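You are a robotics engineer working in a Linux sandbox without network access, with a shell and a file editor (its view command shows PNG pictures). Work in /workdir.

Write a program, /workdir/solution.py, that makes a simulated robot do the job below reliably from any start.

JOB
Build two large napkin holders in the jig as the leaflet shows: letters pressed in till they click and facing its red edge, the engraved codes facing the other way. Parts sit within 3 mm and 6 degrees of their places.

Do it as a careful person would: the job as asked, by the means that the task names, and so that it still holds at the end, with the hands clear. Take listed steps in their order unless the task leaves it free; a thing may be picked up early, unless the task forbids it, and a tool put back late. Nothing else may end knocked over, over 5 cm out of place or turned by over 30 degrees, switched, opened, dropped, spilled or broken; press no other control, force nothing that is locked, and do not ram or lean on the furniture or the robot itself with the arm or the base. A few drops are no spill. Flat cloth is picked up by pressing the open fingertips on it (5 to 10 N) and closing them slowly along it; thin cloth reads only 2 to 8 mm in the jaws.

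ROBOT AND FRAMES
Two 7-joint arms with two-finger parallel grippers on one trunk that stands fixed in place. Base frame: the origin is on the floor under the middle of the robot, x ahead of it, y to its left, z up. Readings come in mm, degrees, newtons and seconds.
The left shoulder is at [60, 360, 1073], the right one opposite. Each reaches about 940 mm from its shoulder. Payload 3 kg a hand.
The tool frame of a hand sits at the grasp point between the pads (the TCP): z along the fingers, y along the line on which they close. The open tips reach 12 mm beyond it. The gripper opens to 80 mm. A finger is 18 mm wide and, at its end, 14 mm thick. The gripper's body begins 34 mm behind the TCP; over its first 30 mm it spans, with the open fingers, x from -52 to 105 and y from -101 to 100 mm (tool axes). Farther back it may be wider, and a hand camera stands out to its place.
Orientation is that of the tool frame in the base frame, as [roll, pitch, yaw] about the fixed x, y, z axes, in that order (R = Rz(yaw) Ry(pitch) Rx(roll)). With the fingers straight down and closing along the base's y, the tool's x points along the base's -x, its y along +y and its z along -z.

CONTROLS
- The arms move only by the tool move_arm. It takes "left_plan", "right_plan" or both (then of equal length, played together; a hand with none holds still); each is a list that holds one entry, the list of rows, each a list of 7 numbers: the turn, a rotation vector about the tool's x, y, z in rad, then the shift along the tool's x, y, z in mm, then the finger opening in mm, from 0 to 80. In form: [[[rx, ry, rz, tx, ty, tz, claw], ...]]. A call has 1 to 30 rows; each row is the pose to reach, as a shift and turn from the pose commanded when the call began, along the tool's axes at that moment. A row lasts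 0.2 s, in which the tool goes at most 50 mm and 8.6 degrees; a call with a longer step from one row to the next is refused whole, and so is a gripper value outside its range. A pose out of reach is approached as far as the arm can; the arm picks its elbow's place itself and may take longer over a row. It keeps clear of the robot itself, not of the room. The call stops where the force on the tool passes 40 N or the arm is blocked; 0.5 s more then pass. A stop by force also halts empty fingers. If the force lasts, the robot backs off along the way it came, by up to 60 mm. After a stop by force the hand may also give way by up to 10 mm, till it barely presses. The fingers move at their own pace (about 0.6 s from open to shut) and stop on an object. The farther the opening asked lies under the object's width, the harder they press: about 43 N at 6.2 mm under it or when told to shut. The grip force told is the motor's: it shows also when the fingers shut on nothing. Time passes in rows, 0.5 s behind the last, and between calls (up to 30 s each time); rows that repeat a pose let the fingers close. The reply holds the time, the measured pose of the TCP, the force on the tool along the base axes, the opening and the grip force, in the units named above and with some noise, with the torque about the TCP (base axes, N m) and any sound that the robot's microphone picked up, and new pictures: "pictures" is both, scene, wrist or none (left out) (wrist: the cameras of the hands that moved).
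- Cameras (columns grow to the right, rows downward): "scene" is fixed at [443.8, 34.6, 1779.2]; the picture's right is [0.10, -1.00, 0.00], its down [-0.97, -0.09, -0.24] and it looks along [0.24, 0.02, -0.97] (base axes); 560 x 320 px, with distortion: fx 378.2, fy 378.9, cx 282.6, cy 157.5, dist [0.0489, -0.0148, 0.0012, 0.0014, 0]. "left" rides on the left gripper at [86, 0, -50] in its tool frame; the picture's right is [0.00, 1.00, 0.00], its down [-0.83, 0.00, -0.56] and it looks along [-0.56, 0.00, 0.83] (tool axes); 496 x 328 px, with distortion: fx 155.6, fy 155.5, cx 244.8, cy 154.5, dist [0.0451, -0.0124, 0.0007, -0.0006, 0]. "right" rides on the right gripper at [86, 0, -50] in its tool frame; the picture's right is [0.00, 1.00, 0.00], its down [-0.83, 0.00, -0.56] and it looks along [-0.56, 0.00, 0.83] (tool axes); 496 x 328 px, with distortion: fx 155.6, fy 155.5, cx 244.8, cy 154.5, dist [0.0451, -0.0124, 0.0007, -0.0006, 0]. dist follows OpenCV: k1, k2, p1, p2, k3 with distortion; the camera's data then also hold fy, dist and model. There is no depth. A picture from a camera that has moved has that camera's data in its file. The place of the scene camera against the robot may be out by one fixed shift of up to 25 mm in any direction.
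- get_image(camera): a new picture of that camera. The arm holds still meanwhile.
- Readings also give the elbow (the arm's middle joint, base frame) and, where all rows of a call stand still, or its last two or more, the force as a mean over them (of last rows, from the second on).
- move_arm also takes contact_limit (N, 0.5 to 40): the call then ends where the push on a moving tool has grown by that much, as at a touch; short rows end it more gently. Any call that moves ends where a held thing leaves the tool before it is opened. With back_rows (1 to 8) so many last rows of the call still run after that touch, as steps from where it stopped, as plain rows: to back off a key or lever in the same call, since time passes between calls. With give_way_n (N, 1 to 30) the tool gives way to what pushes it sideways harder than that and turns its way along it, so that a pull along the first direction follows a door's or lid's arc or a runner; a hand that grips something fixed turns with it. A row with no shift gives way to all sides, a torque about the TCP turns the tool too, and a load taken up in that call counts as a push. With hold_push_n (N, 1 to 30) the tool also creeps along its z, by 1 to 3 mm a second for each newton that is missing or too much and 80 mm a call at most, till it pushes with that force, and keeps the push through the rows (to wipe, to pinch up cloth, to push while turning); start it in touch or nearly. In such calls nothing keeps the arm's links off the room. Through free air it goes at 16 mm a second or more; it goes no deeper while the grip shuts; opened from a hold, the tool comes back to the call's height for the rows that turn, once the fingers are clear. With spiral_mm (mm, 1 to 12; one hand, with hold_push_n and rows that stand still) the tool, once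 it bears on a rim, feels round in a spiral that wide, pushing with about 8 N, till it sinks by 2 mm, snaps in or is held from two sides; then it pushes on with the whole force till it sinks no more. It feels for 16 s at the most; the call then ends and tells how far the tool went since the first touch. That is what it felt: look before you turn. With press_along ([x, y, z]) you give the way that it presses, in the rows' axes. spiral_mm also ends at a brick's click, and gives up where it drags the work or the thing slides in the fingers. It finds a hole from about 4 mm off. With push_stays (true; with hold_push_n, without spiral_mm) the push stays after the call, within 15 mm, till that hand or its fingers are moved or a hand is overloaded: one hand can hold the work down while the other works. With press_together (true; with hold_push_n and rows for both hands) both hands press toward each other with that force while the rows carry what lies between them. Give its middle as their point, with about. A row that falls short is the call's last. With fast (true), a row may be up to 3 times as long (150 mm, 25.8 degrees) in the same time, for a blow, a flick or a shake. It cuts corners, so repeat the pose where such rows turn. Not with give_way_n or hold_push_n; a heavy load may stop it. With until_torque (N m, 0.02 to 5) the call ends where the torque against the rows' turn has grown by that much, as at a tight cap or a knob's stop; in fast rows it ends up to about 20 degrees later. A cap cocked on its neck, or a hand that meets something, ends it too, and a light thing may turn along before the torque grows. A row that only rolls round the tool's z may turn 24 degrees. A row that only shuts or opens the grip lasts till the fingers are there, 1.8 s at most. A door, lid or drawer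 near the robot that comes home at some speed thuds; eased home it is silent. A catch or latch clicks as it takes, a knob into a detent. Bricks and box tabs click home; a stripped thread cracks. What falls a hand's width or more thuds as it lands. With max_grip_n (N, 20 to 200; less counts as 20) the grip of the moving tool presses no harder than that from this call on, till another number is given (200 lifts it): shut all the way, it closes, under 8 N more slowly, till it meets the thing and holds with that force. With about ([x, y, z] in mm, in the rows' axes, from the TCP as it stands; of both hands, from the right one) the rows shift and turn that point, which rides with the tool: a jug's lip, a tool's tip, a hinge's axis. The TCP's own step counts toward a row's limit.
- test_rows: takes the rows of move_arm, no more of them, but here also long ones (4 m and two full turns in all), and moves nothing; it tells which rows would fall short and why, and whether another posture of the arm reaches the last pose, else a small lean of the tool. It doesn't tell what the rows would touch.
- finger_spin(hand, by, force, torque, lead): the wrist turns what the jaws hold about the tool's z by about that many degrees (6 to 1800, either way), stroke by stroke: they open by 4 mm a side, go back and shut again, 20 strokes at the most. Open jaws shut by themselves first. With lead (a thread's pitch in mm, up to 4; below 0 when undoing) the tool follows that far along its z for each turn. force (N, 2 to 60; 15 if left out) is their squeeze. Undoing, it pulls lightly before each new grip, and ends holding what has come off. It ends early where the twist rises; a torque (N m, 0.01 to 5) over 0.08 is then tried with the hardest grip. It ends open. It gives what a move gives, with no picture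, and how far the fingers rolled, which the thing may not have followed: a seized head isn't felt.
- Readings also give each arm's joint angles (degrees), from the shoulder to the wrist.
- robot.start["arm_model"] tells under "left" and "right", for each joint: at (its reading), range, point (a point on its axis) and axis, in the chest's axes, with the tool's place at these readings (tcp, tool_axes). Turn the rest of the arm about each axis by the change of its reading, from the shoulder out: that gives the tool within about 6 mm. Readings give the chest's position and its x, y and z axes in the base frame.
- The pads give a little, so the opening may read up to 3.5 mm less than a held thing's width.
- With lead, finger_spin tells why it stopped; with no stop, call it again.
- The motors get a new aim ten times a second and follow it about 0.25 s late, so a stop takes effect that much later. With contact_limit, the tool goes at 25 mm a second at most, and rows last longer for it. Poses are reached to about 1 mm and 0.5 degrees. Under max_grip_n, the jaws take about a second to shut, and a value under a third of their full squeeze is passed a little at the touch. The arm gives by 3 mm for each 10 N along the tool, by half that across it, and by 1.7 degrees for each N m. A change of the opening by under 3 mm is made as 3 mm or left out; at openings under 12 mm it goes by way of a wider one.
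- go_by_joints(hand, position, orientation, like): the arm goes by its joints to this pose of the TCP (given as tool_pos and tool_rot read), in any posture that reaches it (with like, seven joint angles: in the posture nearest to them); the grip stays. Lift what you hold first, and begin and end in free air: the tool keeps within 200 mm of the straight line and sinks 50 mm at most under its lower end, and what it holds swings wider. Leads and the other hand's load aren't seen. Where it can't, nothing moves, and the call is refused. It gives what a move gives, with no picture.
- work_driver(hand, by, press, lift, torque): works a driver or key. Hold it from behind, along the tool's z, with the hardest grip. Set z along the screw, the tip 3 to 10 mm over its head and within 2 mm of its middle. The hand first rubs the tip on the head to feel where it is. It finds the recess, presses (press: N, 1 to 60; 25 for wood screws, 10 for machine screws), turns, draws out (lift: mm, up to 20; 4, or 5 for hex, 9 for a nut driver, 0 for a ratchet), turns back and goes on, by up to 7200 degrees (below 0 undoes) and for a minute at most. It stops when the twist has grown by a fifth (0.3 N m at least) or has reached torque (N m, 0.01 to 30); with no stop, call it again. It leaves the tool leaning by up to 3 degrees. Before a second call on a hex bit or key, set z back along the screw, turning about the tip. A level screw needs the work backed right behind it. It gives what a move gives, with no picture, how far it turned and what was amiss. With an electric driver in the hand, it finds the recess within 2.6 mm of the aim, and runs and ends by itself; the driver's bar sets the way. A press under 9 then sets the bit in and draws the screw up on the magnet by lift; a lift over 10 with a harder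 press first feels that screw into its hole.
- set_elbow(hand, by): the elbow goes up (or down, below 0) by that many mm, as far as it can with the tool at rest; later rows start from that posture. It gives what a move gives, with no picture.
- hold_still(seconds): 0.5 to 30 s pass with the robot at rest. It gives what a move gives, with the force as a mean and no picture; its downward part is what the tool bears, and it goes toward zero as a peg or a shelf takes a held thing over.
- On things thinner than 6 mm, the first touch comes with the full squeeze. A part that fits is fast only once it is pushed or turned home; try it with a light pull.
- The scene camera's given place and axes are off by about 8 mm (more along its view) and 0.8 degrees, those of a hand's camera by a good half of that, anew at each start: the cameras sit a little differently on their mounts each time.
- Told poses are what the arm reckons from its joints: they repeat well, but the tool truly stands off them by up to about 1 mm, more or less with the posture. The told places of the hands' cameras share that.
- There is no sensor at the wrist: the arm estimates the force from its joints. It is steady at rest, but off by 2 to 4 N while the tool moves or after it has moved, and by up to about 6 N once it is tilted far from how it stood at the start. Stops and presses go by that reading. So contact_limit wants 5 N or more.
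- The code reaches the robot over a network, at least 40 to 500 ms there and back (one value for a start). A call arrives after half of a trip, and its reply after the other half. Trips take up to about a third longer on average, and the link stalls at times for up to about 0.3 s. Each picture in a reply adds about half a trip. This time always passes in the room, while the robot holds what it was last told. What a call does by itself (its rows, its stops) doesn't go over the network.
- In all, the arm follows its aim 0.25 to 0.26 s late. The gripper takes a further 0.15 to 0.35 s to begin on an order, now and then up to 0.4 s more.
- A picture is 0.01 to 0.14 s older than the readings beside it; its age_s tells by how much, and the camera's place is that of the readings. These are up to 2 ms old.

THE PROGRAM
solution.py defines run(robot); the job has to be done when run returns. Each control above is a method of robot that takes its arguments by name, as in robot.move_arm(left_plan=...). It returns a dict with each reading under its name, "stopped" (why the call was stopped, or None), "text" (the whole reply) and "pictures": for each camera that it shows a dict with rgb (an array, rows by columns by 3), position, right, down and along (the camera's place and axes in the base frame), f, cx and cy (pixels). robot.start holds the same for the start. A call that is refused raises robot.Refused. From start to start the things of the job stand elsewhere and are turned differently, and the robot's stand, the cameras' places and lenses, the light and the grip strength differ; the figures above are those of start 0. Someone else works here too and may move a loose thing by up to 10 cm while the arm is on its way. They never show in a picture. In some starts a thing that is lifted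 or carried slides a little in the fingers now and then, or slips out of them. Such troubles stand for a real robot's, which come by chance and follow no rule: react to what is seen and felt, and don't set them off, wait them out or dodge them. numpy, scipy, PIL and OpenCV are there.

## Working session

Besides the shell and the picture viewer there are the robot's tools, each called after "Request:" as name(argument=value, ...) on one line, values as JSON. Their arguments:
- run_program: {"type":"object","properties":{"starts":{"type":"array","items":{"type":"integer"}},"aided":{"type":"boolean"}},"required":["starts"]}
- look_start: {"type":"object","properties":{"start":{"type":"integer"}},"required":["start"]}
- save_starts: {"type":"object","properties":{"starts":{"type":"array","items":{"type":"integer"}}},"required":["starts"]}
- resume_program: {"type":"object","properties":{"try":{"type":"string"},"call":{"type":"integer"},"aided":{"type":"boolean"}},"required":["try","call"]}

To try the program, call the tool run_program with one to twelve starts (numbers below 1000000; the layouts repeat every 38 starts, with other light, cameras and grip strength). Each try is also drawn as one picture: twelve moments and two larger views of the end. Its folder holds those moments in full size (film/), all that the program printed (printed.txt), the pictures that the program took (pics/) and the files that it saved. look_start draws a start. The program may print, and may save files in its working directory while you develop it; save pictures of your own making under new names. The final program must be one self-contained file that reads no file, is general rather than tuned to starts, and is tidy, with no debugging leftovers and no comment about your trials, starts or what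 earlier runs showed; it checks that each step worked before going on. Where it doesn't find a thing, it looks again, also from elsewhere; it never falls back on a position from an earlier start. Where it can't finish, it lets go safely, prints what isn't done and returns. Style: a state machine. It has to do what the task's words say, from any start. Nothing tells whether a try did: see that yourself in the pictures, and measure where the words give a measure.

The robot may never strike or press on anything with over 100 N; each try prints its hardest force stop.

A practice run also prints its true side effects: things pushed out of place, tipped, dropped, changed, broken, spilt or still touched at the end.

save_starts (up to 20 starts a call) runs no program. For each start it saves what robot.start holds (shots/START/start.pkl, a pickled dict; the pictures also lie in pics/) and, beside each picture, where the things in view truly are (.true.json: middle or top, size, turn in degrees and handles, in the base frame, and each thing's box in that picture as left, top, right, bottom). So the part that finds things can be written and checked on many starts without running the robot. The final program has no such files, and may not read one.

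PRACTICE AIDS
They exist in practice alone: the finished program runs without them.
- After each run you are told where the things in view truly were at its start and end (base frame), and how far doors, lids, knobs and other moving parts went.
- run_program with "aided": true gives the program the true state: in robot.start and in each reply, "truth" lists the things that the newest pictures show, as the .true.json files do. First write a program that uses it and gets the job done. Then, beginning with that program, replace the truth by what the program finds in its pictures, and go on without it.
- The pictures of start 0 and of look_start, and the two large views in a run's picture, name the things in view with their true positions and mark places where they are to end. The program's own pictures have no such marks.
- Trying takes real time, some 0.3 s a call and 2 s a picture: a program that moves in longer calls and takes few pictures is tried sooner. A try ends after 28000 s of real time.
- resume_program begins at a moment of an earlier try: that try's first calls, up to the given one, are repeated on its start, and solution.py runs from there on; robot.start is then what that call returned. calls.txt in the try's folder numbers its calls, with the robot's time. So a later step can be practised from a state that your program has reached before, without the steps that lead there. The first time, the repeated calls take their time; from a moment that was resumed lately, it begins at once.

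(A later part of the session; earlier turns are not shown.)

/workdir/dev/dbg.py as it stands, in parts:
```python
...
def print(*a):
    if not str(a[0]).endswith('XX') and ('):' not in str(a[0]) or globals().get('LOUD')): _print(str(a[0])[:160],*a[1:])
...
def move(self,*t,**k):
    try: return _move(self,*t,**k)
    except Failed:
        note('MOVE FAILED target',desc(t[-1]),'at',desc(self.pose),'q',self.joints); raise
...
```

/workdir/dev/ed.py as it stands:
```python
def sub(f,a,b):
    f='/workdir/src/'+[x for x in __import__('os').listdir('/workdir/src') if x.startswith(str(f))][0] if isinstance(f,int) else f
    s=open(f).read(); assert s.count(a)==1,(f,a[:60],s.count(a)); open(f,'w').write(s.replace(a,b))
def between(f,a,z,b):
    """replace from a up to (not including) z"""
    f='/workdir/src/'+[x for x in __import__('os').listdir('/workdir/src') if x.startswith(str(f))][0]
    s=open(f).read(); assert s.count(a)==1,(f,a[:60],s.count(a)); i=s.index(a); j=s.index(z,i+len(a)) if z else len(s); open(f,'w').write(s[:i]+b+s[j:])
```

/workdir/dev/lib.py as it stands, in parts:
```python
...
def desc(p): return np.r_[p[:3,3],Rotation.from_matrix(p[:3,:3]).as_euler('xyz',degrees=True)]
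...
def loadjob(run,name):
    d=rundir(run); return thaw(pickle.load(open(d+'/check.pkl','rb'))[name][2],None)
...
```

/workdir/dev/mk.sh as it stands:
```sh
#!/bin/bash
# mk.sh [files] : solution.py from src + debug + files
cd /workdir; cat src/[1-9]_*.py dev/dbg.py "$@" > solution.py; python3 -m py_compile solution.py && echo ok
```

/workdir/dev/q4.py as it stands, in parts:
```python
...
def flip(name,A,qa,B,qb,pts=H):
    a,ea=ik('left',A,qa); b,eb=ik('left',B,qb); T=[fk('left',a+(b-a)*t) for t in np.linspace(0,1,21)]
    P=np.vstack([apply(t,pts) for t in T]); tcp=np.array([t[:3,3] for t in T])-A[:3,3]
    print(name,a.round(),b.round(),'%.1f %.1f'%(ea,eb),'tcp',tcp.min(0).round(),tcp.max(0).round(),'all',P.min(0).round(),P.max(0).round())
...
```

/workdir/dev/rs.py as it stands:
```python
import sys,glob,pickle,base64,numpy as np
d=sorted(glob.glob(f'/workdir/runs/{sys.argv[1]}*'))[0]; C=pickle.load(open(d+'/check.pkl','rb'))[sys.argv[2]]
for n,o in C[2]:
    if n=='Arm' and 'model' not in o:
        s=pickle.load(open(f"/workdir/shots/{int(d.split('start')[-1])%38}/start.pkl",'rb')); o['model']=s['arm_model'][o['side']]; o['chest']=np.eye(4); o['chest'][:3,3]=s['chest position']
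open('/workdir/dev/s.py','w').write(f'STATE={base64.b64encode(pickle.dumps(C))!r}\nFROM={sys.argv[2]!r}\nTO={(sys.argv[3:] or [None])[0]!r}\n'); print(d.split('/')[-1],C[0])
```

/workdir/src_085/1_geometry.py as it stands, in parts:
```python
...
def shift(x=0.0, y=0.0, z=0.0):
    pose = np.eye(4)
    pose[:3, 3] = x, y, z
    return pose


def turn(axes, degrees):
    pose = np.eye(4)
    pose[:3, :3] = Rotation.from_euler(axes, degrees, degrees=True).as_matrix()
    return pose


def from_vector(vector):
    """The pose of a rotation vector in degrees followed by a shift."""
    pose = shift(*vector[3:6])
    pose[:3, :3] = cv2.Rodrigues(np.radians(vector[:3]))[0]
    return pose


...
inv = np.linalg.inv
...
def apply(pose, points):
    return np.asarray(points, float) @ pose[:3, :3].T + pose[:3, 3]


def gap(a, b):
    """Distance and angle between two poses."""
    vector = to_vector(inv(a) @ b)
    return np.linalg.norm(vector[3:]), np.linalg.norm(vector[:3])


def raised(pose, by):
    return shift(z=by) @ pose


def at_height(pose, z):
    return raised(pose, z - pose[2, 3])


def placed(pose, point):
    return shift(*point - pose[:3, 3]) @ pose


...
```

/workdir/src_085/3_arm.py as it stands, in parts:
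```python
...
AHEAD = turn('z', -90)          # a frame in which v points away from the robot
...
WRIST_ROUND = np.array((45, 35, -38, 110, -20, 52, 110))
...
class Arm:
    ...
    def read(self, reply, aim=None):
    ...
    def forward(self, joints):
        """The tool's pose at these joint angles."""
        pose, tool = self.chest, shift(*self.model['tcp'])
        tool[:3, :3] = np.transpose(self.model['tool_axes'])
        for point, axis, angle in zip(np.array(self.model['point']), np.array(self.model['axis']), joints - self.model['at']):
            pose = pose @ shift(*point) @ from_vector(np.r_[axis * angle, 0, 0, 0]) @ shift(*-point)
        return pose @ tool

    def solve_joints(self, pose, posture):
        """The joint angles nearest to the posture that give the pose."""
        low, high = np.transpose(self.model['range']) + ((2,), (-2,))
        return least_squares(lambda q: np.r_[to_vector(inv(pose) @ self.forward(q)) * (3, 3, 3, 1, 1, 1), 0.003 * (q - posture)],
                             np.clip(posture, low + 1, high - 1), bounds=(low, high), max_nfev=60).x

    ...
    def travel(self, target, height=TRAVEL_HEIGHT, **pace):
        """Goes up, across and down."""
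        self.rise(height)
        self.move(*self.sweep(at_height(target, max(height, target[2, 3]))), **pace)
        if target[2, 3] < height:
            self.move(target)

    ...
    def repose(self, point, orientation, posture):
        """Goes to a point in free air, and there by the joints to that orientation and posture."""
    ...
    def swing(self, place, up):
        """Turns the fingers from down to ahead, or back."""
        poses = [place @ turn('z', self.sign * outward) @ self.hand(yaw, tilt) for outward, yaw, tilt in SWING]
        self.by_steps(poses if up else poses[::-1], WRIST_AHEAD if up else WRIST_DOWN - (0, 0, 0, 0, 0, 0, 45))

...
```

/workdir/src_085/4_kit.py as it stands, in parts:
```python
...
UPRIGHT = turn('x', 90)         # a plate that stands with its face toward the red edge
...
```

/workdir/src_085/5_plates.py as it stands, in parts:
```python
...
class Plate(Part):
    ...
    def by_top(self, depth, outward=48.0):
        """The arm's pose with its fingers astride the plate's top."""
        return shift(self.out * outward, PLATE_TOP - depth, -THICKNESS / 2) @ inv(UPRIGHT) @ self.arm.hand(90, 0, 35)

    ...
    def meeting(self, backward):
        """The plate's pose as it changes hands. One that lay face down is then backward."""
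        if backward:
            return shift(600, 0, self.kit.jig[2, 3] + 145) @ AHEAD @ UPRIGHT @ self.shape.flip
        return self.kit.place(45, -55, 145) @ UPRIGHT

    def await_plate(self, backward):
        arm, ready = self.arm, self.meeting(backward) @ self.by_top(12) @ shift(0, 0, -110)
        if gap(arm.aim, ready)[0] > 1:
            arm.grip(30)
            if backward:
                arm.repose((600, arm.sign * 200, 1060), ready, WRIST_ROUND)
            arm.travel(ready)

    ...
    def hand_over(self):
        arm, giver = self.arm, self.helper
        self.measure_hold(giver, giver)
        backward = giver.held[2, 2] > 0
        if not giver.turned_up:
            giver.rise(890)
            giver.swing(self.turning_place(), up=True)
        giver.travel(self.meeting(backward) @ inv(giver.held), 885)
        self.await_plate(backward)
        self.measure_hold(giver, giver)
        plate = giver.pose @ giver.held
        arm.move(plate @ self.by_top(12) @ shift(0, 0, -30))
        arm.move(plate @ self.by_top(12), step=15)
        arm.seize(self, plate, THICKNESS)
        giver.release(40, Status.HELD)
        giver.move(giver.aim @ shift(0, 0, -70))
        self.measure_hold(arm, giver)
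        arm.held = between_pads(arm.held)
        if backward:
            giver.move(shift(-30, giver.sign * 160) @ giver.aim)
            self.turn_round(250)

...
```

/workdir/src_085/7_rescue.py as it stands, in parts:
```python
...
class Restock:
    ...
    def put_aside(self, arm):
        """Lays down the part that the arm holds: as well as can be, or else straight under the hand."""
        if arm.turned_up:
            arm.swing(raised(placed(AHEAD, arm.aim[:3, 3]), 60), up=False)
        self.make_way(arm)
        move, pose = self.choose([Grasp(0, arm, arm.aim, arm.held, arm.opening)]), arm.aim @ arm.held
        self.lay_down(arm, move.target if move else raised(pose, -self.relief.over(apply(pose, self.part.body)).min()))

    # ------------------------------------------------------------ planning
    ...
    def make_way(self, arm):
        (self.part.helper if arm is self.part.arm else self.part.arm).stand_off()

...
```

```bash
cd /workdir; cat src/4_kit.py
```

```text
# ---------------------------------------------------------------- a kit and its parts

UPRIGHT = turn('x', 90)         # a plate that stands with its face toward the red edge
TABLE, TABLE_EDGE = -8.0, -280.0                # its w and v in the jig's frame
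TRAY_TOP = 12.3                 # the faces of the characters on their rails, in the jig's frame
CALIBRATION_VIEWS = [(105, 200, 0, 20), (150, 110, 0, 20), (55, 110, 0, 20), (105, 120, 0, -5), (105, 130, 0, 45),
                     (105, 120, 45, 10), (105, 120, 90, 0, -15), (105, 120, 90, 0, 15), (105, 120, 135, 0),
                     (135, 110, 180, -10), (75, 110, 180, -10)]
AROUND = np.array(sorted(product(range(-2, 3), repeat=2), key=lambda p: p[0] ** 2 + 1.1 * p[1] ** 2))


class Status(Enum):
    WAITING = auto()            # at its home
    ASTRAY = auto()             # elsewhere, at its pose
    LOST = auto()               # not seen since it was at its pose
    HELD = auto()
    FITTED = auto()
    LEFT = auto()               # given up


def find_jig(arm):
    """The jig's pose, from its red edge."""
    for x, outward, tilt in ((560, 60, 25), (480, 0, 15), (620, 160, 35), (560, -60, 25)):
        arm.travel(shift(x, outward * arm.sign, 1000) @ AHEAD @ arm.hand(0, tilt))
        view = arm.look()
        score, pose = view.search(RED_EDGE, shift(730, 0, 748) @ AHEAD, 200, range(-12, 13, 3), 0.5)[0]
        fit = Fit(RED_EDGE, [view], pose, FLAT)
        note('jig', score, fit.share)
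        if score > 0.5:
            return fit.pose @ shift(0, 46.4)
    raise Failed('the jig was not found')


class Kit:
    """The pocket and the parts on one side, with the arm on that side and the other as its helper."""

    def __init__(self, arm, helper, jig):
        self.arm, self.helper, self.jig = arm, helper, jig
        self.out = -arm.sign
        self.pocket = self.other = self.foot = self.front = self.rear = None
        self.characters = []

    def place(self, outward, v, w):
        return self.jig @ shift(self.out * outward, v, w)

    def calibrate(self):
        """Finds how the arm's camera sits, from views of the two letters and a touch on one of them."""
        arm = self.arm
        trays = {glyph.shape: glyph.tray for glyph in GLYPHS if not glyph.digit}

        def centre_jig(poses):
            self.jig = shift(*np.mean([(pose - self.place(*trays[shape], TRAY_TOP))[:3, 3] for shape, pose in poses], 0)) @ self.jig

        sightings = []
        for outward, distance, *angles in CALIBRATION_VIEWS:
            arm.travel(arm.over(self.place(outward, -129.5, TRAY_TOP), distance, *angles), 0 if sightings else TRAVEL_HEIGHT)
            view = arm.look()
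            matches = {shape: view.search(shape, self.place(*tray, TRAY_TOP), 25 if sightings else 45)[0][1] for shape, tray in trays.items()}
            fits = {shape: Fit(shape, [view], pose, (0.7, 0.7, 10, 10, 10, 5)) for shape, pose in matches.items()}
            seen = [shape for shape in trays if fits[shape].share > 0.6]
            if seen and not sightings:
                centre_jig((shape, matches[shape]) for shape in seen)
            sightings += [(shape, view, fits[shape]) for shape in seen]
        if len(sightings) < 6:
            raise Failed(f'the {arm.side} camera did not see the letters')
        _, poses, _ = calibrate(sightings)
        letter, v = (poses[LETTER_N], 0) if LETTER_N in poses else (poses[LETTER_K], -6)
        arm.grip(0)
        arm.travel(raised(letter, 20) @ arm.pinch(0, v, 0, 3), 0)
        height = arm.touch(letter, v, 3)[2, 3]
        arm.grip(80)
        arm.mount, poses, scatter = calibrate(sightings, height)
        note('mount', to_vector(arm.mount), scatter, len(sightings))
        if scatter > 0.5:
            raise Failed(f'the views of the {arm.side} camera do not agree')
        centre_jig(poses.items())
        bare = apply(self.jig, [[(self.out * 210, v, TABLE) for v in range(-250, -60, 5)]])
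        arm.white = np.median(np.vstack([view.sample(view.rgb, bare)[view.sees(view.project(bare))] for _, view, _ in sightings]), 0)

    def measure_pocket(self):
        arm, self.pocket = self.arm, self.place(POCKET_U, 0, 0)
        views = []
        for distance, *angles in ((150, 0, 30), (130, 90, 10, -10)):
            arm.travel(arm.over(self.pocket @ shift(0, -10), distance, *angles), 860)
            views.append(arm.look())
        top = raised(self.pocket, FENCE_HEIGHT)
        guesses = [top] + [pose for reach in (6, 25) for _, pose in views[0].search(FENCES, top, reach, (-2, 0, 2))[:1]]
        fit = max((Fit(FENCES, views, guess, LYING[:5] + (3,)) for guess in guesses), key=lambda fit: fit.share)
        note('pocket', desc(fit.pose), fit.share, to_vector(inv(top) @ fit.pose))
        if fit.share < 0.65:
            raise Failed(f'the {arm.side} pocket was not found')
        self.pocket = raised(levelled(fit.pose), -FENCE_HEIGHT)
        self.jig = self.pocket @ shift(-self.out * POCKET_U)

    def list_parts(self, other):
        self.other = other
        self.foot = Foot(self)
        self.front = DrilledPlate(self)
        self.rear = EngravedPlate(self)
        self.characters = [Character(self, glyph) for glyph in GLYPHS]

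    def watch(self, height=37.0, tilt=60.0, lean=15.0):
        """The helper's view from the front, of a place that high over the foot."""
        helper = self.helper
        pose = helper.over(self.foot.pose @ shift(-self.out * 20, -25, height), 200, 0, tilt, lean)
        if not helper.turned_up:
            helper.turn_up()
            helper.travel(shift(-50) @ pose)
        helper.move(pose)
        return helper.look()

    def overhead(self):
        """The arm's view from right above the foot, between the plates."""
        arm = self.arm
        self.helper.park()
        arm.travel(arm.over(levelled(self.foot.pose) @ shift(0, -17), 235, 0, 15), 920)
        return arm.look()


class Part:
    """A part of a kit. It waits at `home`, and `pose` is where it was last seen or left.

    It is built in by `find`, `take` and `install`, once the part that it `needs` is fitted.
    The pads turn it by up to `give` degrees as they shut on it."""
    grip_force, tries_per_grip, give = 200, 3, 3

    def __init__(self, kit, name, shape, home, needs=None):
        self.kit, self.arm, self.helper, self.out = kit, kit.arm, kit.helper, kit.out
        self.name, self.shape, self.needs = f'{kit.arm.side} {name}', shape, needs
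        self.body = np.vstack([shape.points, shape.points - (0, 0, shape.thickness)])
        self.home = self.pose = home
        self.status, self.failures, self.moves = Status.WAITING, 0, 0

    @property
    def due(self):
        """Whether it is the part's turn."""
        return not self.needs or self.needs.status is Status.FITTED

    @property
    def at_home(self):
        return (np.abs(to_vector(inv(self.home) @ self.pose)) < (4, 4, 8, 5, 5, 2.5)).all()

    @property
    def face_down(self):
        return self.home[2, 2] < -0.5

    @property
    def upside(self):
        """From the face's frame to that of the side which lies up at its home, and back."""
        return self.shape.flip if self.face_down else np.eye(4)

    def accept(self, fit, share):
        """Takes the fit for the part's pose at home, if it is good enough."""
        note('find', self.name, desc(inv(self.pose) @ fit.pose), fit.share, fit.holes)
        if fit.share < share:
            self.status = Status.LOST
            raise Failed('it is not where it was expected')
        self.pose = fit.pose

    def sight(self, arm, distance, height=TRAVEL_HEIGHT, spread=LYING, **angles):
        """Looks at the part where it lies flat, and fits its shape."""
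        upper = levelled(self.pose @ self.upside)
        arm.travel(arm.over(upper, distance, **angles), height)
        view = arm.look()
        return Fit(self.shape, [view], view.search(self.shape, upper, 25, range(-10, 11, 5))[0][1] @ self.upside, spread)

    def back_off(self):
        """Takes the hands out of tight places, after a step has failed."""
        for arm in (self.arm, self.helper):
            if arm.load:
                arm.move(raised(arm.aim, 20))
            elif arm.aim[2, 3] < TRAVEL_HEIGHT + 50:
                arm.move(arm.aim @ shift(0, 0, -25))

    # ------------------------------------------------------------ once it has gone astray

    def recheck(self):
        """Looks for the part in those of its places that a search cannot make out."""

    def signs(self, pose, views):
        """How much the views speak for the part's back being where the pose has it."""
        return 0.0

    def classify(self):
        """Notes whether the part, as it was found, needs no moving."""
        self.home = min(self.homes(), key=lambda home: gap(home, self.pose)[1])
        self.status = Status.WAITING if self.at_home else Status.ASTRAY

    def homes(self):
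        """The poses in which the part can wait."""
        return [self.home]

    def site(self, u, v, angle=None):
        """The frame of a grip, which closes along its x: at that angle to u, or else on the faces."""
        return shift(u, v, -self.shape.thickness / 2) @ (turn('y', 90) if angle is None else turn('z', angle))

    def entries(self, grasp):
        """Poses from which the part can be installed with that grasp, with a cost for each."""
        return []

    def remaining(self, poses):
        """A cost of what is left to do once the part is let go in these orientations."""
        costs = [np.where(poses[:, 2, 2] < -0.94, 85.0, np.inf)]
        for home in self.homes():
            slant = np.degrees(np.arccos(np.clip(poses[:, :3, 2] @ home[:3, 2], -1, 1)))
            falls_back = slant < 82 - np.degrees(np.arctan(self.shape.thickness / 2 / self.shape.half.min()))
            askew = 6 - 2 * (poses[:, :3, :3] * home[:3, :3]).sum((1, 2))
            costs.append(np.where(falls_back, 30 + (slant / 25) ** 2 + askew, np.inf))
        return np.min(costs, 0)


class Foot(Part):
    def __init__(self, kit):
        super().__init__(kit, 'foot', FOOT, kit.place(315, -200.5, 14.6))

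    @property
    def seat(self):
        return raised(self.kit.pocket, FOOT_THICKNESS)

    def tipped(self, tilt):
        """The foot in its pocket, with its far edge raised."""
        return self.kit.pocket @ shift(0, -FOOT_WIDTH / 2) @ turn('x', tilt) @ shift(0, FOOT_WIDTH / 2, FOOT_THICKNESS)

    def find(self):
        self.helper.park()
        self.accept(self.sight(self.arm, 170, yaw=180, tilt=0), 0.45)

    def take(self):
        """Pushes the foot a little away from the rack behind it, and grips it across its width."""
        arm = self.arm
        arm.grip(0)
        start, end = (by_corner(levelled(self.pose) @ shift(0, v, -6) @ arm.hand(180, 10), 1) for v in (34, 22))
        arm.travel(start, 0)
        arm.move(end, step=3)
        arm.move(raised(start, 25))
        arm.grip(80)
        self.pose = self.pose @ shift(0, -8)
        self.accept(self.sight(arm, 170, 0, yaw=180, tilt=0), 0.45)
        gripped = levelled(self.pose) @ shift(0, -7)
        arm.travel(by_corner(gripped @ shift(self.out * 10, 0, -6) @ arm.hand(90, 3, 20), 1))
        arm.seize(self, gripped, FOOT_WIDTH)
        arm.move(shift(-15, 0, 30) @ arm.aim)

    def measure_hold(self):
        arm = self.arm
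        fit = Fit(FOOT, [arm.look()], arm.pose @ arm.held, FREE, 10)
        note('held', desc(inv(arm.pose @ arm.held) @ fit.pose), fit.share)
        arm.held = inv(arm.pose) @ fit.pose

    def install(self):
        """Lays the foot between the fences. Where the reach asks for a tilt, it is slid against the near ones."""
        arm, pocket = self.arm, self.kit.pocket

        def pose_at(tilt, u=0.0, v=0.0, w=0.0):
            return pocket @ shift(u, v, w) @ inv(pocket) @ self.tipped(tilt) @ inv(arm.held)

        self.measure_hold()
        tilt = arm.least_tilt(lambda t: pose_at(t, 0, 2), 1)
        behind = 2.5 if tilt > 7 else 0.0
        if gap(arm.aim, pose_at(tilt))[0] > 80:
            arm.move(*[placed(arm.aim, self.kit.place(70, v, 45)[:3, 3]) for v in (-200, -65)])
        arm.travel(pose_at(tilt, 0, behind, 25), 0)
        self.measure_hold()
        for u, v in 1.2 * AROUND[:9] + (0, behind):
            arm.settle(pose_at(tilt, u, v, 9), 0.5)
            height = (arm.lean(pose_at(tilt, u, v, -2)) - pose_at(tilt))[2, 3]
            note('down', tilt, u, v, height, arm.force)
            if height < (4.4 if behind else 2.5):
                break
        else:
            raise Failed('it did not go between the fences')
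        arm.lean(pose_at(tilt, u, v, height))
        if behind:
            arm.lean(pose_at(tilt, u, -2, height), 1)
            arm.lean(placed(arm.aim, arm.pose[:3, 3]))
        arm.release(FOOT_WIDTH + 6, Status.LOST)
        arm.move(raised(arm.aim, 30))
        arm.grip(80)
        self.pose = self.seat
        self.accept(self.sight(arm, 140, 0, FREE, tilt=25), 0.45)
        if not self.seated(self.pose):
            raise Failed('it does not lie flat in its pocket')
        self.status = Status.FITTED

    def measure_seat(self):
        """Looks again where the foot lies, past the plate that stands in its front slots."""
        fit = Fit(FOOT, [self.kit.overhead()], self.pose, LYING, 4, lambda points, _: points[:, 1] > -12)
        note('foot', to_vector(inv(self.pose) @ fit.pose), to_vector(inv(self.seat) @ fit.pose), fit.share)
        if fit.share > 0.5 and self.seated(fit.pose):
            self.pose = fit.pose

    def seated(self, pose):
        error = to_vector(inv(self.seat) @ pose)
        return np.abs(error[:3]).max() < 2.5 and np.abs(error[3:]).max() < 3

    def classify(self):
        super().classify()
        if self.seated(self.pose):
            self.status = Status.FITTED

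    def sites(self):
        """Where the part can be gripped: the grip's frame, the width there and a cost."""
        return ([(self.site(u, 0, 90), FOOT_WIDTH, abs(u) / 10) for u in (0, -20, 20, -45, 45)]
                + [(self.site(0, v), FOOT_THICKNESS, 5) for v in (-20, 20)])

    def entries(self, grasp):
        return [(self.tipped(tilt), tilt / 4) for tilt in (1, 8, 15, 22) if grasp.arm is self.arm]
```

```bash
cd /workdir; cat > dev/m1.py <<'E'
exec(open('/workdir/dev/lib.py').read())
def links(arm,q):
    pose=arm.chest; P=[]
    for point,axis,angle in zip(np.array(arm.model['point']),np.array(arm.model['axis']),q-arm.model['at']):
        P.append(apply(pose,point)); pose=pose@shift(*point)@from_vector(np.r_[axis*angle,0,0,0])@shift(*-point)
    t=arm.forward(q); P.append(apply(t,(0,0,-100))); P.append(t[:3,3]); return np.array(P)
def dense(P): return np.vstack([np.linspace(a,b,10) for a,b in zip(P,P[1:])])
def clear(a,qa,b,qb,n=7):
    A,B=dense(links(a,np.array(qa,float))[:n]),dense(links(b,np.array(qb,float))[:n]); D=np.linalg.norm(A[:,None]-B[None],axis=2); i,j=np.unravel_index(D.argmin(),D.shape); return D.min().round(),i,j
if __name__=='__main__':
    job=loadjob('085_start36','INSTALL:left_engraved_plate'); L,R=job.arms
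    print(links(L,np.array([74.6,35.9,-48.5,86,-4.4,86.2,118.8])).round()); 
    p=job.kits[0].rear; qR=R.solve_joints(p.meeting(True)@inv(R.held),np.array([28,18,-4,134,-149,49,-13.])); print(qR.round()); print(links(R,qR).round())
    for n in (7,8,9): print(clear(L,[74.6,35.9,-48.5,86,-4.4,86.2,118.8],R,qR,n))
    print(desc(R.held),desc(p.meeting(True)@inv(R.held)))
E
python3 dev/m1.py; grep -n "joints\|== " runs/085_start36/notes.txt | sed -n 1,60p | grep -A14 "TAKE:left_drilled" | cut -c1-150
```

```text
[[  60.  360. 1073.]
 [  60.  360. 1073.]
 [ 109.  181. 1329.]
 [ 181.  155. 1297.]
 [ 524.  -27. 1239.]
 [ 524.  -27. 1239.]
 [ 601.   -0. 1127.]
 [ 601.   -0.
[  46.   47.    4.  113. -132.   85.  -17.]
[[  60. -360. 1073.]
 [  60. -360. 1073.]
 [ 221. -194. 1288.]
 [ 256. -150. 1228.]
 [ 380.   17.  895.]
 [ 380.   17.  895.]
 [ 496.   42.  822.]
 [ 496.   42.
(np.float64(219.0), np.int64(35), np.int64(32))
(np.float64(219.0), np.int64(35), np.int64(32))
(np.float64(212.0), np.int64(79), np.int64(79))
[ 58.51  41.67  17.21   6.28   0.18 -90.09] [ 594.92   41.82  833.35   -1.01  -83.72 -179.16]
62:[272,51] == TAKE:left_drilled_plate 496
64:[282,51] == INSTALL:left_drilled_plate 517
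66:[286,52] joints right [ 21.  23.   6. 113. -47.  56. -92.] 2.6
67:[287,52] joints right [ 27.  23.   4. 118. -74.  59. -46.] 2.0
68:[288,52] joints right [  32.   22.    0.  127. -105.   60.  -32.] 1.8
69:[289,52] joints right [  27.   18.   -3.  134. -149.   49.  -14.] 2.1
73:[292,52] == RECOVER:left_drilled_plate 536
74:[297,52] joints right [  25.   -1.   -9.  129.   -0.   52. -119.] 4.4
75:[300,52] joints left [  26.   -1.  -10.  129.   -0.   52. -119.] 2.0
76:[301,52] == SEARCH:left_drilled_plate 554
78:[314,55] joints left [  20.   -0.   -4.  129.    0.   52. -119.] 1.9
80:[326,57] joints right [  14.   -1.    2.  129.    0.   52. -119.] 2.0
83:[353,63] == RESTOCK:left_drilled_plate 625
84:[356,63] joints left [  13.   -1.    3.  129.   -0.   52. -119.] 1.9
90:[377,64] == SEARCH:left_drilled_plate+ 687
```

```bash
cd /workdir; cat > dev/m2.py <<'E'
exec(open('/workdir/dev/m1.py').read().split("if __name__")[0])
job=loadjob('085_start36','INSTALL:left_engraved_plate'); L,R=job.arms; p=job.kits[0].rear
held=R.held
def report(tag,plate,held,postL):
    qR=R.solve_joints(plate@inv(held),np.array([32,25,-4,130,-140,55,-15.]))
    out=[]
    for back in (-110,0):
        T=plate@p.by_top(12)@shift(0,0,back); qL=L.solve_joints(T,postL); e=gap(L.forward(qL),T)
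        out.append(f'{qL.round()} e{e[0]:.0f},{e[1]:.0f} c{clear(L,qL,R,qR,7)[0]}')
    print(tag,'R',qR.round(),(plate@inv(held))[:3,3].round(),'\n    L',*out)
normal=held@shift(0,0,0)@p.shape.flip; normal=shift(-2*normal[0,3]*0)@normal
tool=inv(held); print('tool in plate',desc(tool))
# normal hold: mirror
tn=p.shape.flip@tool; tn[0,3]*=-1
report('normal',p.meeting(False),inv(tn),np.array([20,15,0,120,0,55,-75.]))
report('old',p.meeting(True),held,WRIST_ROUND)
for x,y,h,hd,roll in ((600,0,200,0,45),(600,60,200,0,45),(600,60,200,20,45),(600,20,200,30,45),(620,60,200,20,55),(600,100,200,10,45),(600,60,200,30,35)):
    plate=shift(x,y,748+h)@AHEAD@turn('z',-hd)@UPRIGHT@turn('z',roll)@p.shape.flip
    report((x,y,h,hd,roll),plate,held,WRIST_ROUND)
E
python3 dev/m2.py
```

```text
tool in plate [ 41.82 -59.96 -10.58  -0.17   6.28  90.09]
normal R [  41.   45.   -2.  117. -140.   82.  -10.] [645. -42. 833.] 
    L [ 10.  15.   6. 109.  41.  53. -99.] e0,0 c369.0 [  8.  27.  17. 108.  41.  40. -99.] e0,0 c268.0
old R [  48.   47.    2.  113. -131.   85.  -16.] [595.  42. 833.] 
    L [ 65.  77. -88.  27.  52. 116. 117.] e8,3 c122.0 [ 77.  65. -59.  65.  21.  92. 117.] e0,0 c97.0
(600, 0, 200, 0, 45) R [  50.   36.   -6.  126. -138.   78.  -55.] [595. -13. 876.] 
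    L [ 52.  13. -24.  97.  15.  67. 113.] e0,0 c338.0 [ 49.  19. -19. 104.  18.  54. 111.] e0,0 c265.0
(600, 60, 200, 0, 45) R [  52.   39.   -4.  118. -133.   77.  -60.] [595.  47. 876.] 
    L [ 51.   8. -28. 103.  14.  66. 109.] e0,0 c347.0 [ 49.  15. -23. 111.  18.  53. 106.] e0,0 c265.0
(600, 60, 200, 20, 45) R [  51.   45.    3.  108. -112.   86.  -72.] [591.  50. 876.] 
    L [ 48.  11. -25.  98.  16.  72.  88.] e0,0 c350.0 [ 46.  16. -20. 108.  18.  58.  86.] e0,0 c267.0
(600, 20, 200, 30, 45) R [  50.   45.    4.  107. -104.   91.  -73.] [589.  11. 876.] 
    L [ 46.  16. -21.  91.  16.  75.  81.] e0,0 c332.0 [ 45.  20. -17. 102.  18.  61.  80.] e0,0 c267.0
(620, 60, 200, 20, 55) R [  51.   44.    1.  108. -113.   83.  -81.] [607.  38. 879.] 
    L [ 40.  15. -24.  95.  27.  75.  78.] e0,0 c368.0 [ 39.  19. -18. 104.  30.  61.  76.] e0,0 c268.0
(600, 100, 200, 10, 45) R [  52.   45.    2.  107. -121.   81.  -70.] [593.  88. 876.] 
    L [ 49.   7. -29. 104.  14.  69.  95.] e0,0 c356.0 [ 47.  13. -24. 113.  18.  55.  92.] e0,0 c267.0
(600, 60, 200, 30, 35) R [  51.   51.    6.   96. -103.   94.  -68.] [596.  62. 875.] 
    L [ 52.  12. -24.  97.   5.  72.  87.] e0,0 c318.0 [ 49.  17. -21. 107.   7.  58.  86.] e0,0 c257.0
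```

```bash
cd /workdir; cat > /tmp/e1.py <<'E'
exec(open('/workdir/dev/ed.py').read())
sub(5,'''        """The plate's pose as it changes hands. One that lay face down is then backward."""
        if backward:
            return shift(600, 0, self.kit.jig[2, 3] + 145) @ AHEAD @ UPRIGHT @ self.shape.flip
''','''        """The plate's pose as it changes hands. One that lay face down is then backward, and stands on a corner."""
        if backward:
            place = shift(600, -self.out * 40, self.kit.jig[2, 3] + 200) @ AHEAD @ turn('z', self.out * 15)
            return place @ UPRIGHT @ turn('z', -self.out * 45) @ self.shape.flip
''')
sub(5,"arm.repose((600, arm.sign * 200, 1060), ready, WRIST_ROUND)","arm.repose(ready[:3, 3] + (0, arm.sign * 160, 0), ready, WRIST_ROUND)")
sub(5,'''        giver.travel(self.meeting(backward) @ inv(giver.held), 885)
        self.await_plate(backward)
''','''        self.await_plate(backward)
        offer = self.meeting(backward) @ inv(giver.held)
        giver.move(at_height(offer, 885), offer)
''')
sub(7,'''        if arm.turned_up:
            arm.swing(raised(placed(AHEAD, arm.aim[:3, 3]), 60), up=False)
        self.make_way(arm)
''','''        self.make_way(arm)
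        if arm.turned_up:
            arm.swing(raised(placed(AHEAD, arm.aim[:3, 3]), 60), up=False)
''')
E
python3 /tmp/e1.py; python3 dev/rs.py 085_start36 INSTALL:left_engraved_plate; dev/mk.sh dev/s.py; cat dev/dbg.py | head -120
```

```text
085_start36 1197
ok


# ---- debug
import pickle, base64, io, time
np.set_printoptions(precision=2,suppress=True,linewidth=200)
_print=print
def print(*a):
    if not str(a[0]).endswith('XX') and ('):' not in str(a[0]) or globals().get('LOUD')): _print(str(a[0])[:160],*a[1:])
def desc(p): return np.r_[p[:3,3],Rotation.from_matrix(p[:3,:3]).as_euler('xyz',degrees=True)]
def extra(text):
    return ' | '.join(l for l in text.split('\n') if l.strip() and not any(l.startswith(k) for k in ('stops so far','time_s','left_','right_','chest','left joints','right joints')))
LOG=[]; CHECK={}; CALLS=[0]; OUT=[]; HOOK={}
def note(*a): OUT.append(f'[{CALLS[0]},{len(LOG)-1}] '+' '.join('%.2f'%x if isinstance(x,float) else str(x) for x in a))
class Counting:
    def __init__(s,r): s.r=r; s.start=r.start; s.Refused=r.Refused; s.t=r.start['time_s']; s.dt=0
    def __getattr__(s,n):
        def call(**k):
            reply=getattr(s.r,n)(**k); CALLS[0]+=1; s.last=reply
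            if 'time_s' in reply and n!='get_image': s.dt=reply['time_s']-s.t; s.t=reply['time_s']; s.gf={h:reply[h+'_gripper_force'] for h in ('left','right')}
            t=extra(reply.get('text',''))
            if n not in('get_image','test_rows') and t and 'changed by as much' not in t and t!='heard: snap': note('  !',n,t[:200])
            return reply
        return call
_look=Arm.look
def look(self):
    v=_look(self); reply=self.robot.last
    LOG.append(dict(side=self.side,cam=dict(reply['pictures'][self.side]),pose=self.pose,w=self.opening,mount=self.mount,white=self.white,told=v.told,truth=reply.get('truth'),call=CALLS[0],q=self.joints))
    v.idx=len(LOG)-1; v.truth=reply.get('truth') or []
    return v
Arm.look=look
def truths(a,names=('digit','letter')):
    if not globals().get('TRUTHS'): return []
    return [(t['name'][-5:],t['centre'],t['yaw'],t['tilt']) for t in a.look().truth if any(n in t['name'] for n in names) and t['centre'][2]>765]
_move=Arm.move
def move(self,*t,**k):
    try: return _move(self,*t,**k)
    except Failed:
        note('MOVE FAILED target',desc(t[-1]),'at',desc(self.pose),'q',self.joints); raise
Arm.move=move
def freeze(job):
    """The job's state as plain data, with references to its objects, shapes and enums by name."""
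    objs=[job,*job.arms,*job.kits,*job.parts]; G={id(v):k for k,v in globals().items() if isinstance(v,Shape)}
    def enc(v):
        for i,o in enumerate(objs):
            if v is o: return ('@obj',i)
        if id(v) in G: return ('@glob',G[id(v)])
        if isinstance(v,Enum): return ('@enum',v.name)
        if isinstance(v,Glyph): return ('@glyph',GLYPHS.index(v))
        if isinstance(v,(list,tuple)): return [enc(x) for x in v]
        return v
    return [(type(o).__name__,{k:enc(v) for k,v in vars(o).items() if k not in('robot','rescue','pictures','reply')}) for o in objs]
def thaw(data,robot):
    objs=[object.__new__(globals()[n]) for n,_ in data]
    def dec(v):
        if isinstance(v,list): return [dec(x) for x in v]
        if isinstance(v,tuple): return {'@obj':lambda i:objs[i],'@glob':lambda k:globals()[k],'@enum':lambda k:Status.__members__.get(k) or State[k],'@glyph':lambda i:GLYPHS[i]}[v[0]](v[1])
        return v
    for o,(n,d) in zip(objs,data):
        vars(o).update({k:dec(v) for k,v in d.items()})
        if n in('Job','Arm'): o.robot=robot
    for o in objs:
        if isinstance(o,Part) and not hasattr(o,'body'):
            o.moves=0; o.body=np.vstack([o.shape.points,o.shape.points-(0,0,o.shape.thickness)]+([o.glyph.pins-(0,0,PIN_LENGTH)] if isinstance(o,Character) else []))
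            if isinstance(o,Plate): o.block=o.kit.other.place(315,22.5,51.3)
            if isinstance(o,DrilledPlate): o.home=o.block
    for o in objs:
        if isinstance(o,EngravedPlate) and not hasattr(o,'racked'): o.racked=abs(o.home[2,2])<0.5
    return objs[0]
class Stop(Exception): pass
def checkpoint(job,state):
    name=state.name+(':'+job.part.name.replace(' ','_') if job.part and state.name not in('CHOOSE','INSPECT','FINISH') else '')
    if state.name!='CHOOSE':
        while name in CHECK: name+='+'
        CHECK[name]=(CALLS[0],state.name,freeze(job))
        note('==',name,'%.0f'%job.robot.t)
        if name==globals().get('TO'): raise Stop
        if 'check' in HOOK: HOOK['check'](job,state)
def main(robot):
    if 'STATE' in globals():
        CALLS[0],state,data=pickle.loads(base64.b64decode(STATE)); job=thaw(data,robot)
        job.run(State[state])
    else: Job(robot).run()
def run(robot):
    try: main(Counting(robot))
    except Stop: print('stopped')
    finally:
        pickle.dump(LOG,open('log.pkl','wb')); pickle.dump(CHECK,open('check.pkl','wb')); open('notes.txt','w').write('\n'.join(OUT)+'\n')
```

Request:
resume_program(try="085_start36", call=1197, aided=true)

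```text
start 36: the program ran to its end; ended at 2461 s after 109 calls; force stops 0; side effects: none; picture: runs/086_start36/film.png
truly, at the start (base frame, mm): large slotted foot middle [505.0, 270.0, 758.0], turned -90.0 degrees; large engraved plate middle [595.0, 270.0, 804.0], turned -90.0 degrees; large drilled plate middle [728.0, 270.0, 797.0], turned -90.0 degrees; large slotted foot middle [505.0, -360.0, 758.0], turned -90.0 degrees; large engraved plate middle [595.0, -360.0, 804.0], turned -90.0 degrees; large drilled plate middle [728.0, -360.0, 797.0], turned -90.0 degrees; large letter k middle [576.0, 96.0, 755.0], turned -90.0 degrees; large letter n middle [576.0, 24.0, 755.0], turned -90.0 degrees; large digit eight middle [508.0, 60.0, 755.0], turned -90.0 degrees; large digit five middle [508.0, 112.0, 755.0], turned -90.0 degrees; large digit eight middle [508.0, 8.0, 755.0], turned -90.0 degrees; large letter k middle [576.0, -186.0, 755.0], turned -90.0 degrees; large letter n middle [576.0, -114.0, 755.0], turned -90.0 degrees; large digit eight middle [508.0, -98.0, 755.0], turned -90.0 degrees; large digit five middle [508.0, -202.0, 755.0], turned -90.0 degrees; large digit eight middle [508.0, -150.0, 755.0], turned -90.0 degrees
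truly, at the end (base frame, mm): large slotted foot middle [705.0, 50.0, 753.0], turned -90.0 degrees; large engraved plate middle [727.0, 50.0, 806.0], turned 90.0 degrees; large drilled plate middle [683.0, -140.0, 805.0], turned -89.0 degrees; large slotted foot middle [705.0, -140.0, 753.0], turned -90.0 degrees; large engraved plate middle [727.0, -139.0, 806.0], turned 91.0 degrees; large drilled plate middle [683.0, 51.0, 805.0], turned -90.0 degrees; large letter k middle [680.0, 71.0, 830.0], turned -90.0 degrees; large letter n middle [679.0, 31.0, 830.0], turned -90.0 degrees; large digit eight middle [680.0, 74.0, 785.0], turned -90.0 degrees; large digit five middle [679.0, 51.0, 785.0], turned -90.0 degrees; large digit eight middle [679.0, 29.0, 785.0], turned -90.0 degrees; large letter k middle [679.0, -120.0, 830.0], turned -89.0 degrees; large letter n middle [680.0, -159.0, 830.0], turned -89.0 degrees; large digit eight middle [680.0, -162.0, 785.0], turned -89.0 degrees; large digit five middle [679.0, -139.0, 785.0], turned -89.0 degrees; large digit eight middle [679.0, -117.0, 785.0], turned -89.0 degrees
Both napkin holders are built.
```

```bash
cd /workdir; cat dev/k4.py; python3 dev/k4.py 2>&1 | grep -i "plate" | cut -c1-200 | tail -20
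```

```text
import glob,re,sys,collections
seen=set(); n=0
for d in sorted(sum([glob.glob(f'/workdir/runs/{r}_*') for r in sys.argv[1:]],[])):
    try: T=open(d+'/notes.txt').read()
    except: continue
    out=[]
    for seg in re.split(r'\n(?=\S+ == )',T):
        m=re.match(r'\S+ == (\w+):(\S+) ',seg)
        if m and 'INJECT' not in seg and ('slipped out' in seg): out.append(m.group(1)[:4]+':'+m.group(2))
    n+=1
    if out: print(d[-12:].split('/')[-1],len(re.findall('== TAKE',T)),*out)
print(n)
```

```bash
cd /workdir; grep -n "" runs/085_start31/notes.txt | sed -n '/TAKE:left_engraved/,/INSTALL:left_engraved/p' | grep -v joints | cut -d: -f2- | cut -c1-230 | head -40
```

```text
[1454,200] == TAKE:left_engraved_plate 3097
[1462,200] seize left engraved plate 5.10 5.50
[1463,200]   ! move_arm stopped in row 5 (left hand): the held thing left the tool; the commanded pose is now the measured one
[1463,200] MOVE FAILED target [ 646.62  321.03  881.83 -179.61   35.16  -89.97] at [ 647.1  321.2  882.  -179.7   35.2  -90.1] q [ 61.1  40.8 -53.  114.7  -3.8  46.8 106.1]
[1463,200] FAILED TAKE left engraved plate it slipped out of the left hand
[1463,200] == RECOVER:left_engraved_plate 3126
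[1468,200] == SEARCH:left_engraved_plate 3140
[1473,202] rack [-9.75 -1.4  -1.27 -3.1  -0.11 -1.04] 0.43
[1489,206] lead [-316. -121.   24.] 1.33
[1501,209] examine left engraved plate [-9.82  0.02 -2.84 -3.23  0.06 -0.07] 0.62 2
[1511,211]   ! move_arm stopped in row 7 (left hand): the force on the tool passed its limit at 40 N (the readings are from after the stop); the commanded pose is now the measured one
[1511,211] MOVE FAILED target [ 776.56  397.    861.16 -166.94   -7.44  119.15] at [ 686.6  354.2  862.  -172.4   -2.8  118.3] q [ 138.5  -45.5 -131.3  100.8  -36.7   60.5  -39.3]
[1511,211] examine left engraved plate [-9.76  0.09 -2.82 -3.19 -0.01 -0.01] 0.46 4
[1511,211] lead [-394. -160.   -2.] 0.94
[1513,211]   ! move_arm stopped in row 13 (left hand): the force on the tool passed its limit at 40 N (the readings are from after the stop); the commanded pose is now the measured one
[1513,211] MOVE FAILED target [540.01 448.14 866.92 180.   -15.     0.  ] at [603.8 410.8 868.7 174.4  -5.8  46.3] q [ 108.8  -37.8 -116.3  129.3  -58.1   37.9 -100.5]
[1522,213] examine left engraved plate [ -7.4    0.27  11.24 -38.92  57.27 -24.03] 0.56 1
[1535,216] examine left engraved plate [-22.55  -0.24   2.9    3.06   0.23  -0.12] 0.61 3
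[1535,216] == RESTOCK:left_engraved_plate 3245
[1540,216] move left 5.50 2.91 48.29 [ 8.  0. 90.] [21. 31. 39.] [-129. -169.   56.  127.   16.  138.] False
[1547,216] seize left engraved plate 5.10 5.50
[1553,217] in hand [ 2.82 -0.74 -9.62  0.22 -3.28 -2.98] 0.75
[1555,217] laid -0.15 [-0.7  0.4 -0.7]
[1557,217] == SEARCH:left_engraved_plate+ 3306
[1580,221] lead [-130. -169.    4.] 1.69
[1592,224] examine left engraved plate [ 435.3  -200.12   39.06   -0.24    0.12   59.24] 0.95 3
[1592,224] == RESTOCK:left_engraved_plate+ 3359
[1597,224] move right 27.00 3.05 13.05 [14.  8. 59.] [-0.  0.  0.] [ 160.  -17.  143.  164.    0. -180.] True
[1606,224] seize left engraved plate 26.40 27.00
[1608,225] in hand [ 0.19 -0.54  0.52  0.19  0.16  0.13] 0.64
[1611,225] == INSTALL:left_engraved_plate 3406
```

```bash
cd /workdir; python3 dev/k4.py 06 07 08 060 061 062 063 064 065 066 067 068 069 070 071 072 073 074 075 076 077 078 079 080 081 082 083 084 085 2>&1 | cut -c1-200 | tail -50
```

```text
069_start26 5 RECO:right_drilled_plate
069_start5 10 TAKE:right_foot
070_start1 18 INST:left_first_8 INST:left_5
070_start11 17 INST:right_K TAKE:right_engraved_plate
070_start12 22 INST:left_first_8 INST:left_5 INST:left_last_8 TAKE:left_engraved_plate
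070_start3 15 RECO:left_first_8 RECO:left_N
070_start4 17 INST:left_5 TAKE:left_last_8
070_start5 3 TAKE:left_foot INST:right_drilled_plate
072_start13 2 INST:right_engraved_plate+++
074_start1 16 INST:left_N
074_start10 9 INST:right_foot
074_start12 16 INST:right_first_8
074_start19 10 TAKE:right_foot
074_start3 10 INST:right_drilled_plate INST:left_N
074_start4 16 INST:left_first_8 INST:right_last_8
074_start5 17 INST:right_first_8 RECO:right_last_8
074_start8 16 INST:right_K
077_start1 17 INST:left_K
078_start10 17 INST:left_last_8
078_start11 18 INST:right_K REST:right_K+
078_start12 17 TAKE:right_foot INST:right_first_8
078_start19 11 INST:right_first_8+
078_start3 17 REST:left_K REST:left_K++
078_start5 22 INST:left_drilled_plate TAKE:left_last_8
078_start8 19 INST:left_K INST:right_last_8
079_start12 9 INST:left_N REST:left_N++++++
079_start18 4 RECO:left_drilled_plate
079_start19 18 REST:left_last_8++ INST:right_last_8
079_start20 15 INST:left_last_8 REST:left_last_8 REST:left_last_8+
079_start5 16 INST:right_K REST:right_K++++++++++
081_start26 5 REST:left_drilled_plate+++++++++++++++
085_start1 17 INST:left_last_8
085_start12 17 RECO:left_K REST:left_K++++ RECO:left_K+++
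085_start19 19 REST:left_5+++ RECO:right_N
085_start21 16 RECO:left_foot
085_start3 16 INST:left_5 INST:left_5+ INST:right_K
085_start31 17 TAKE:left_engraved_plate RECO:left_engraved_plate++
085_start4 6 INST:left_first_8
122
```

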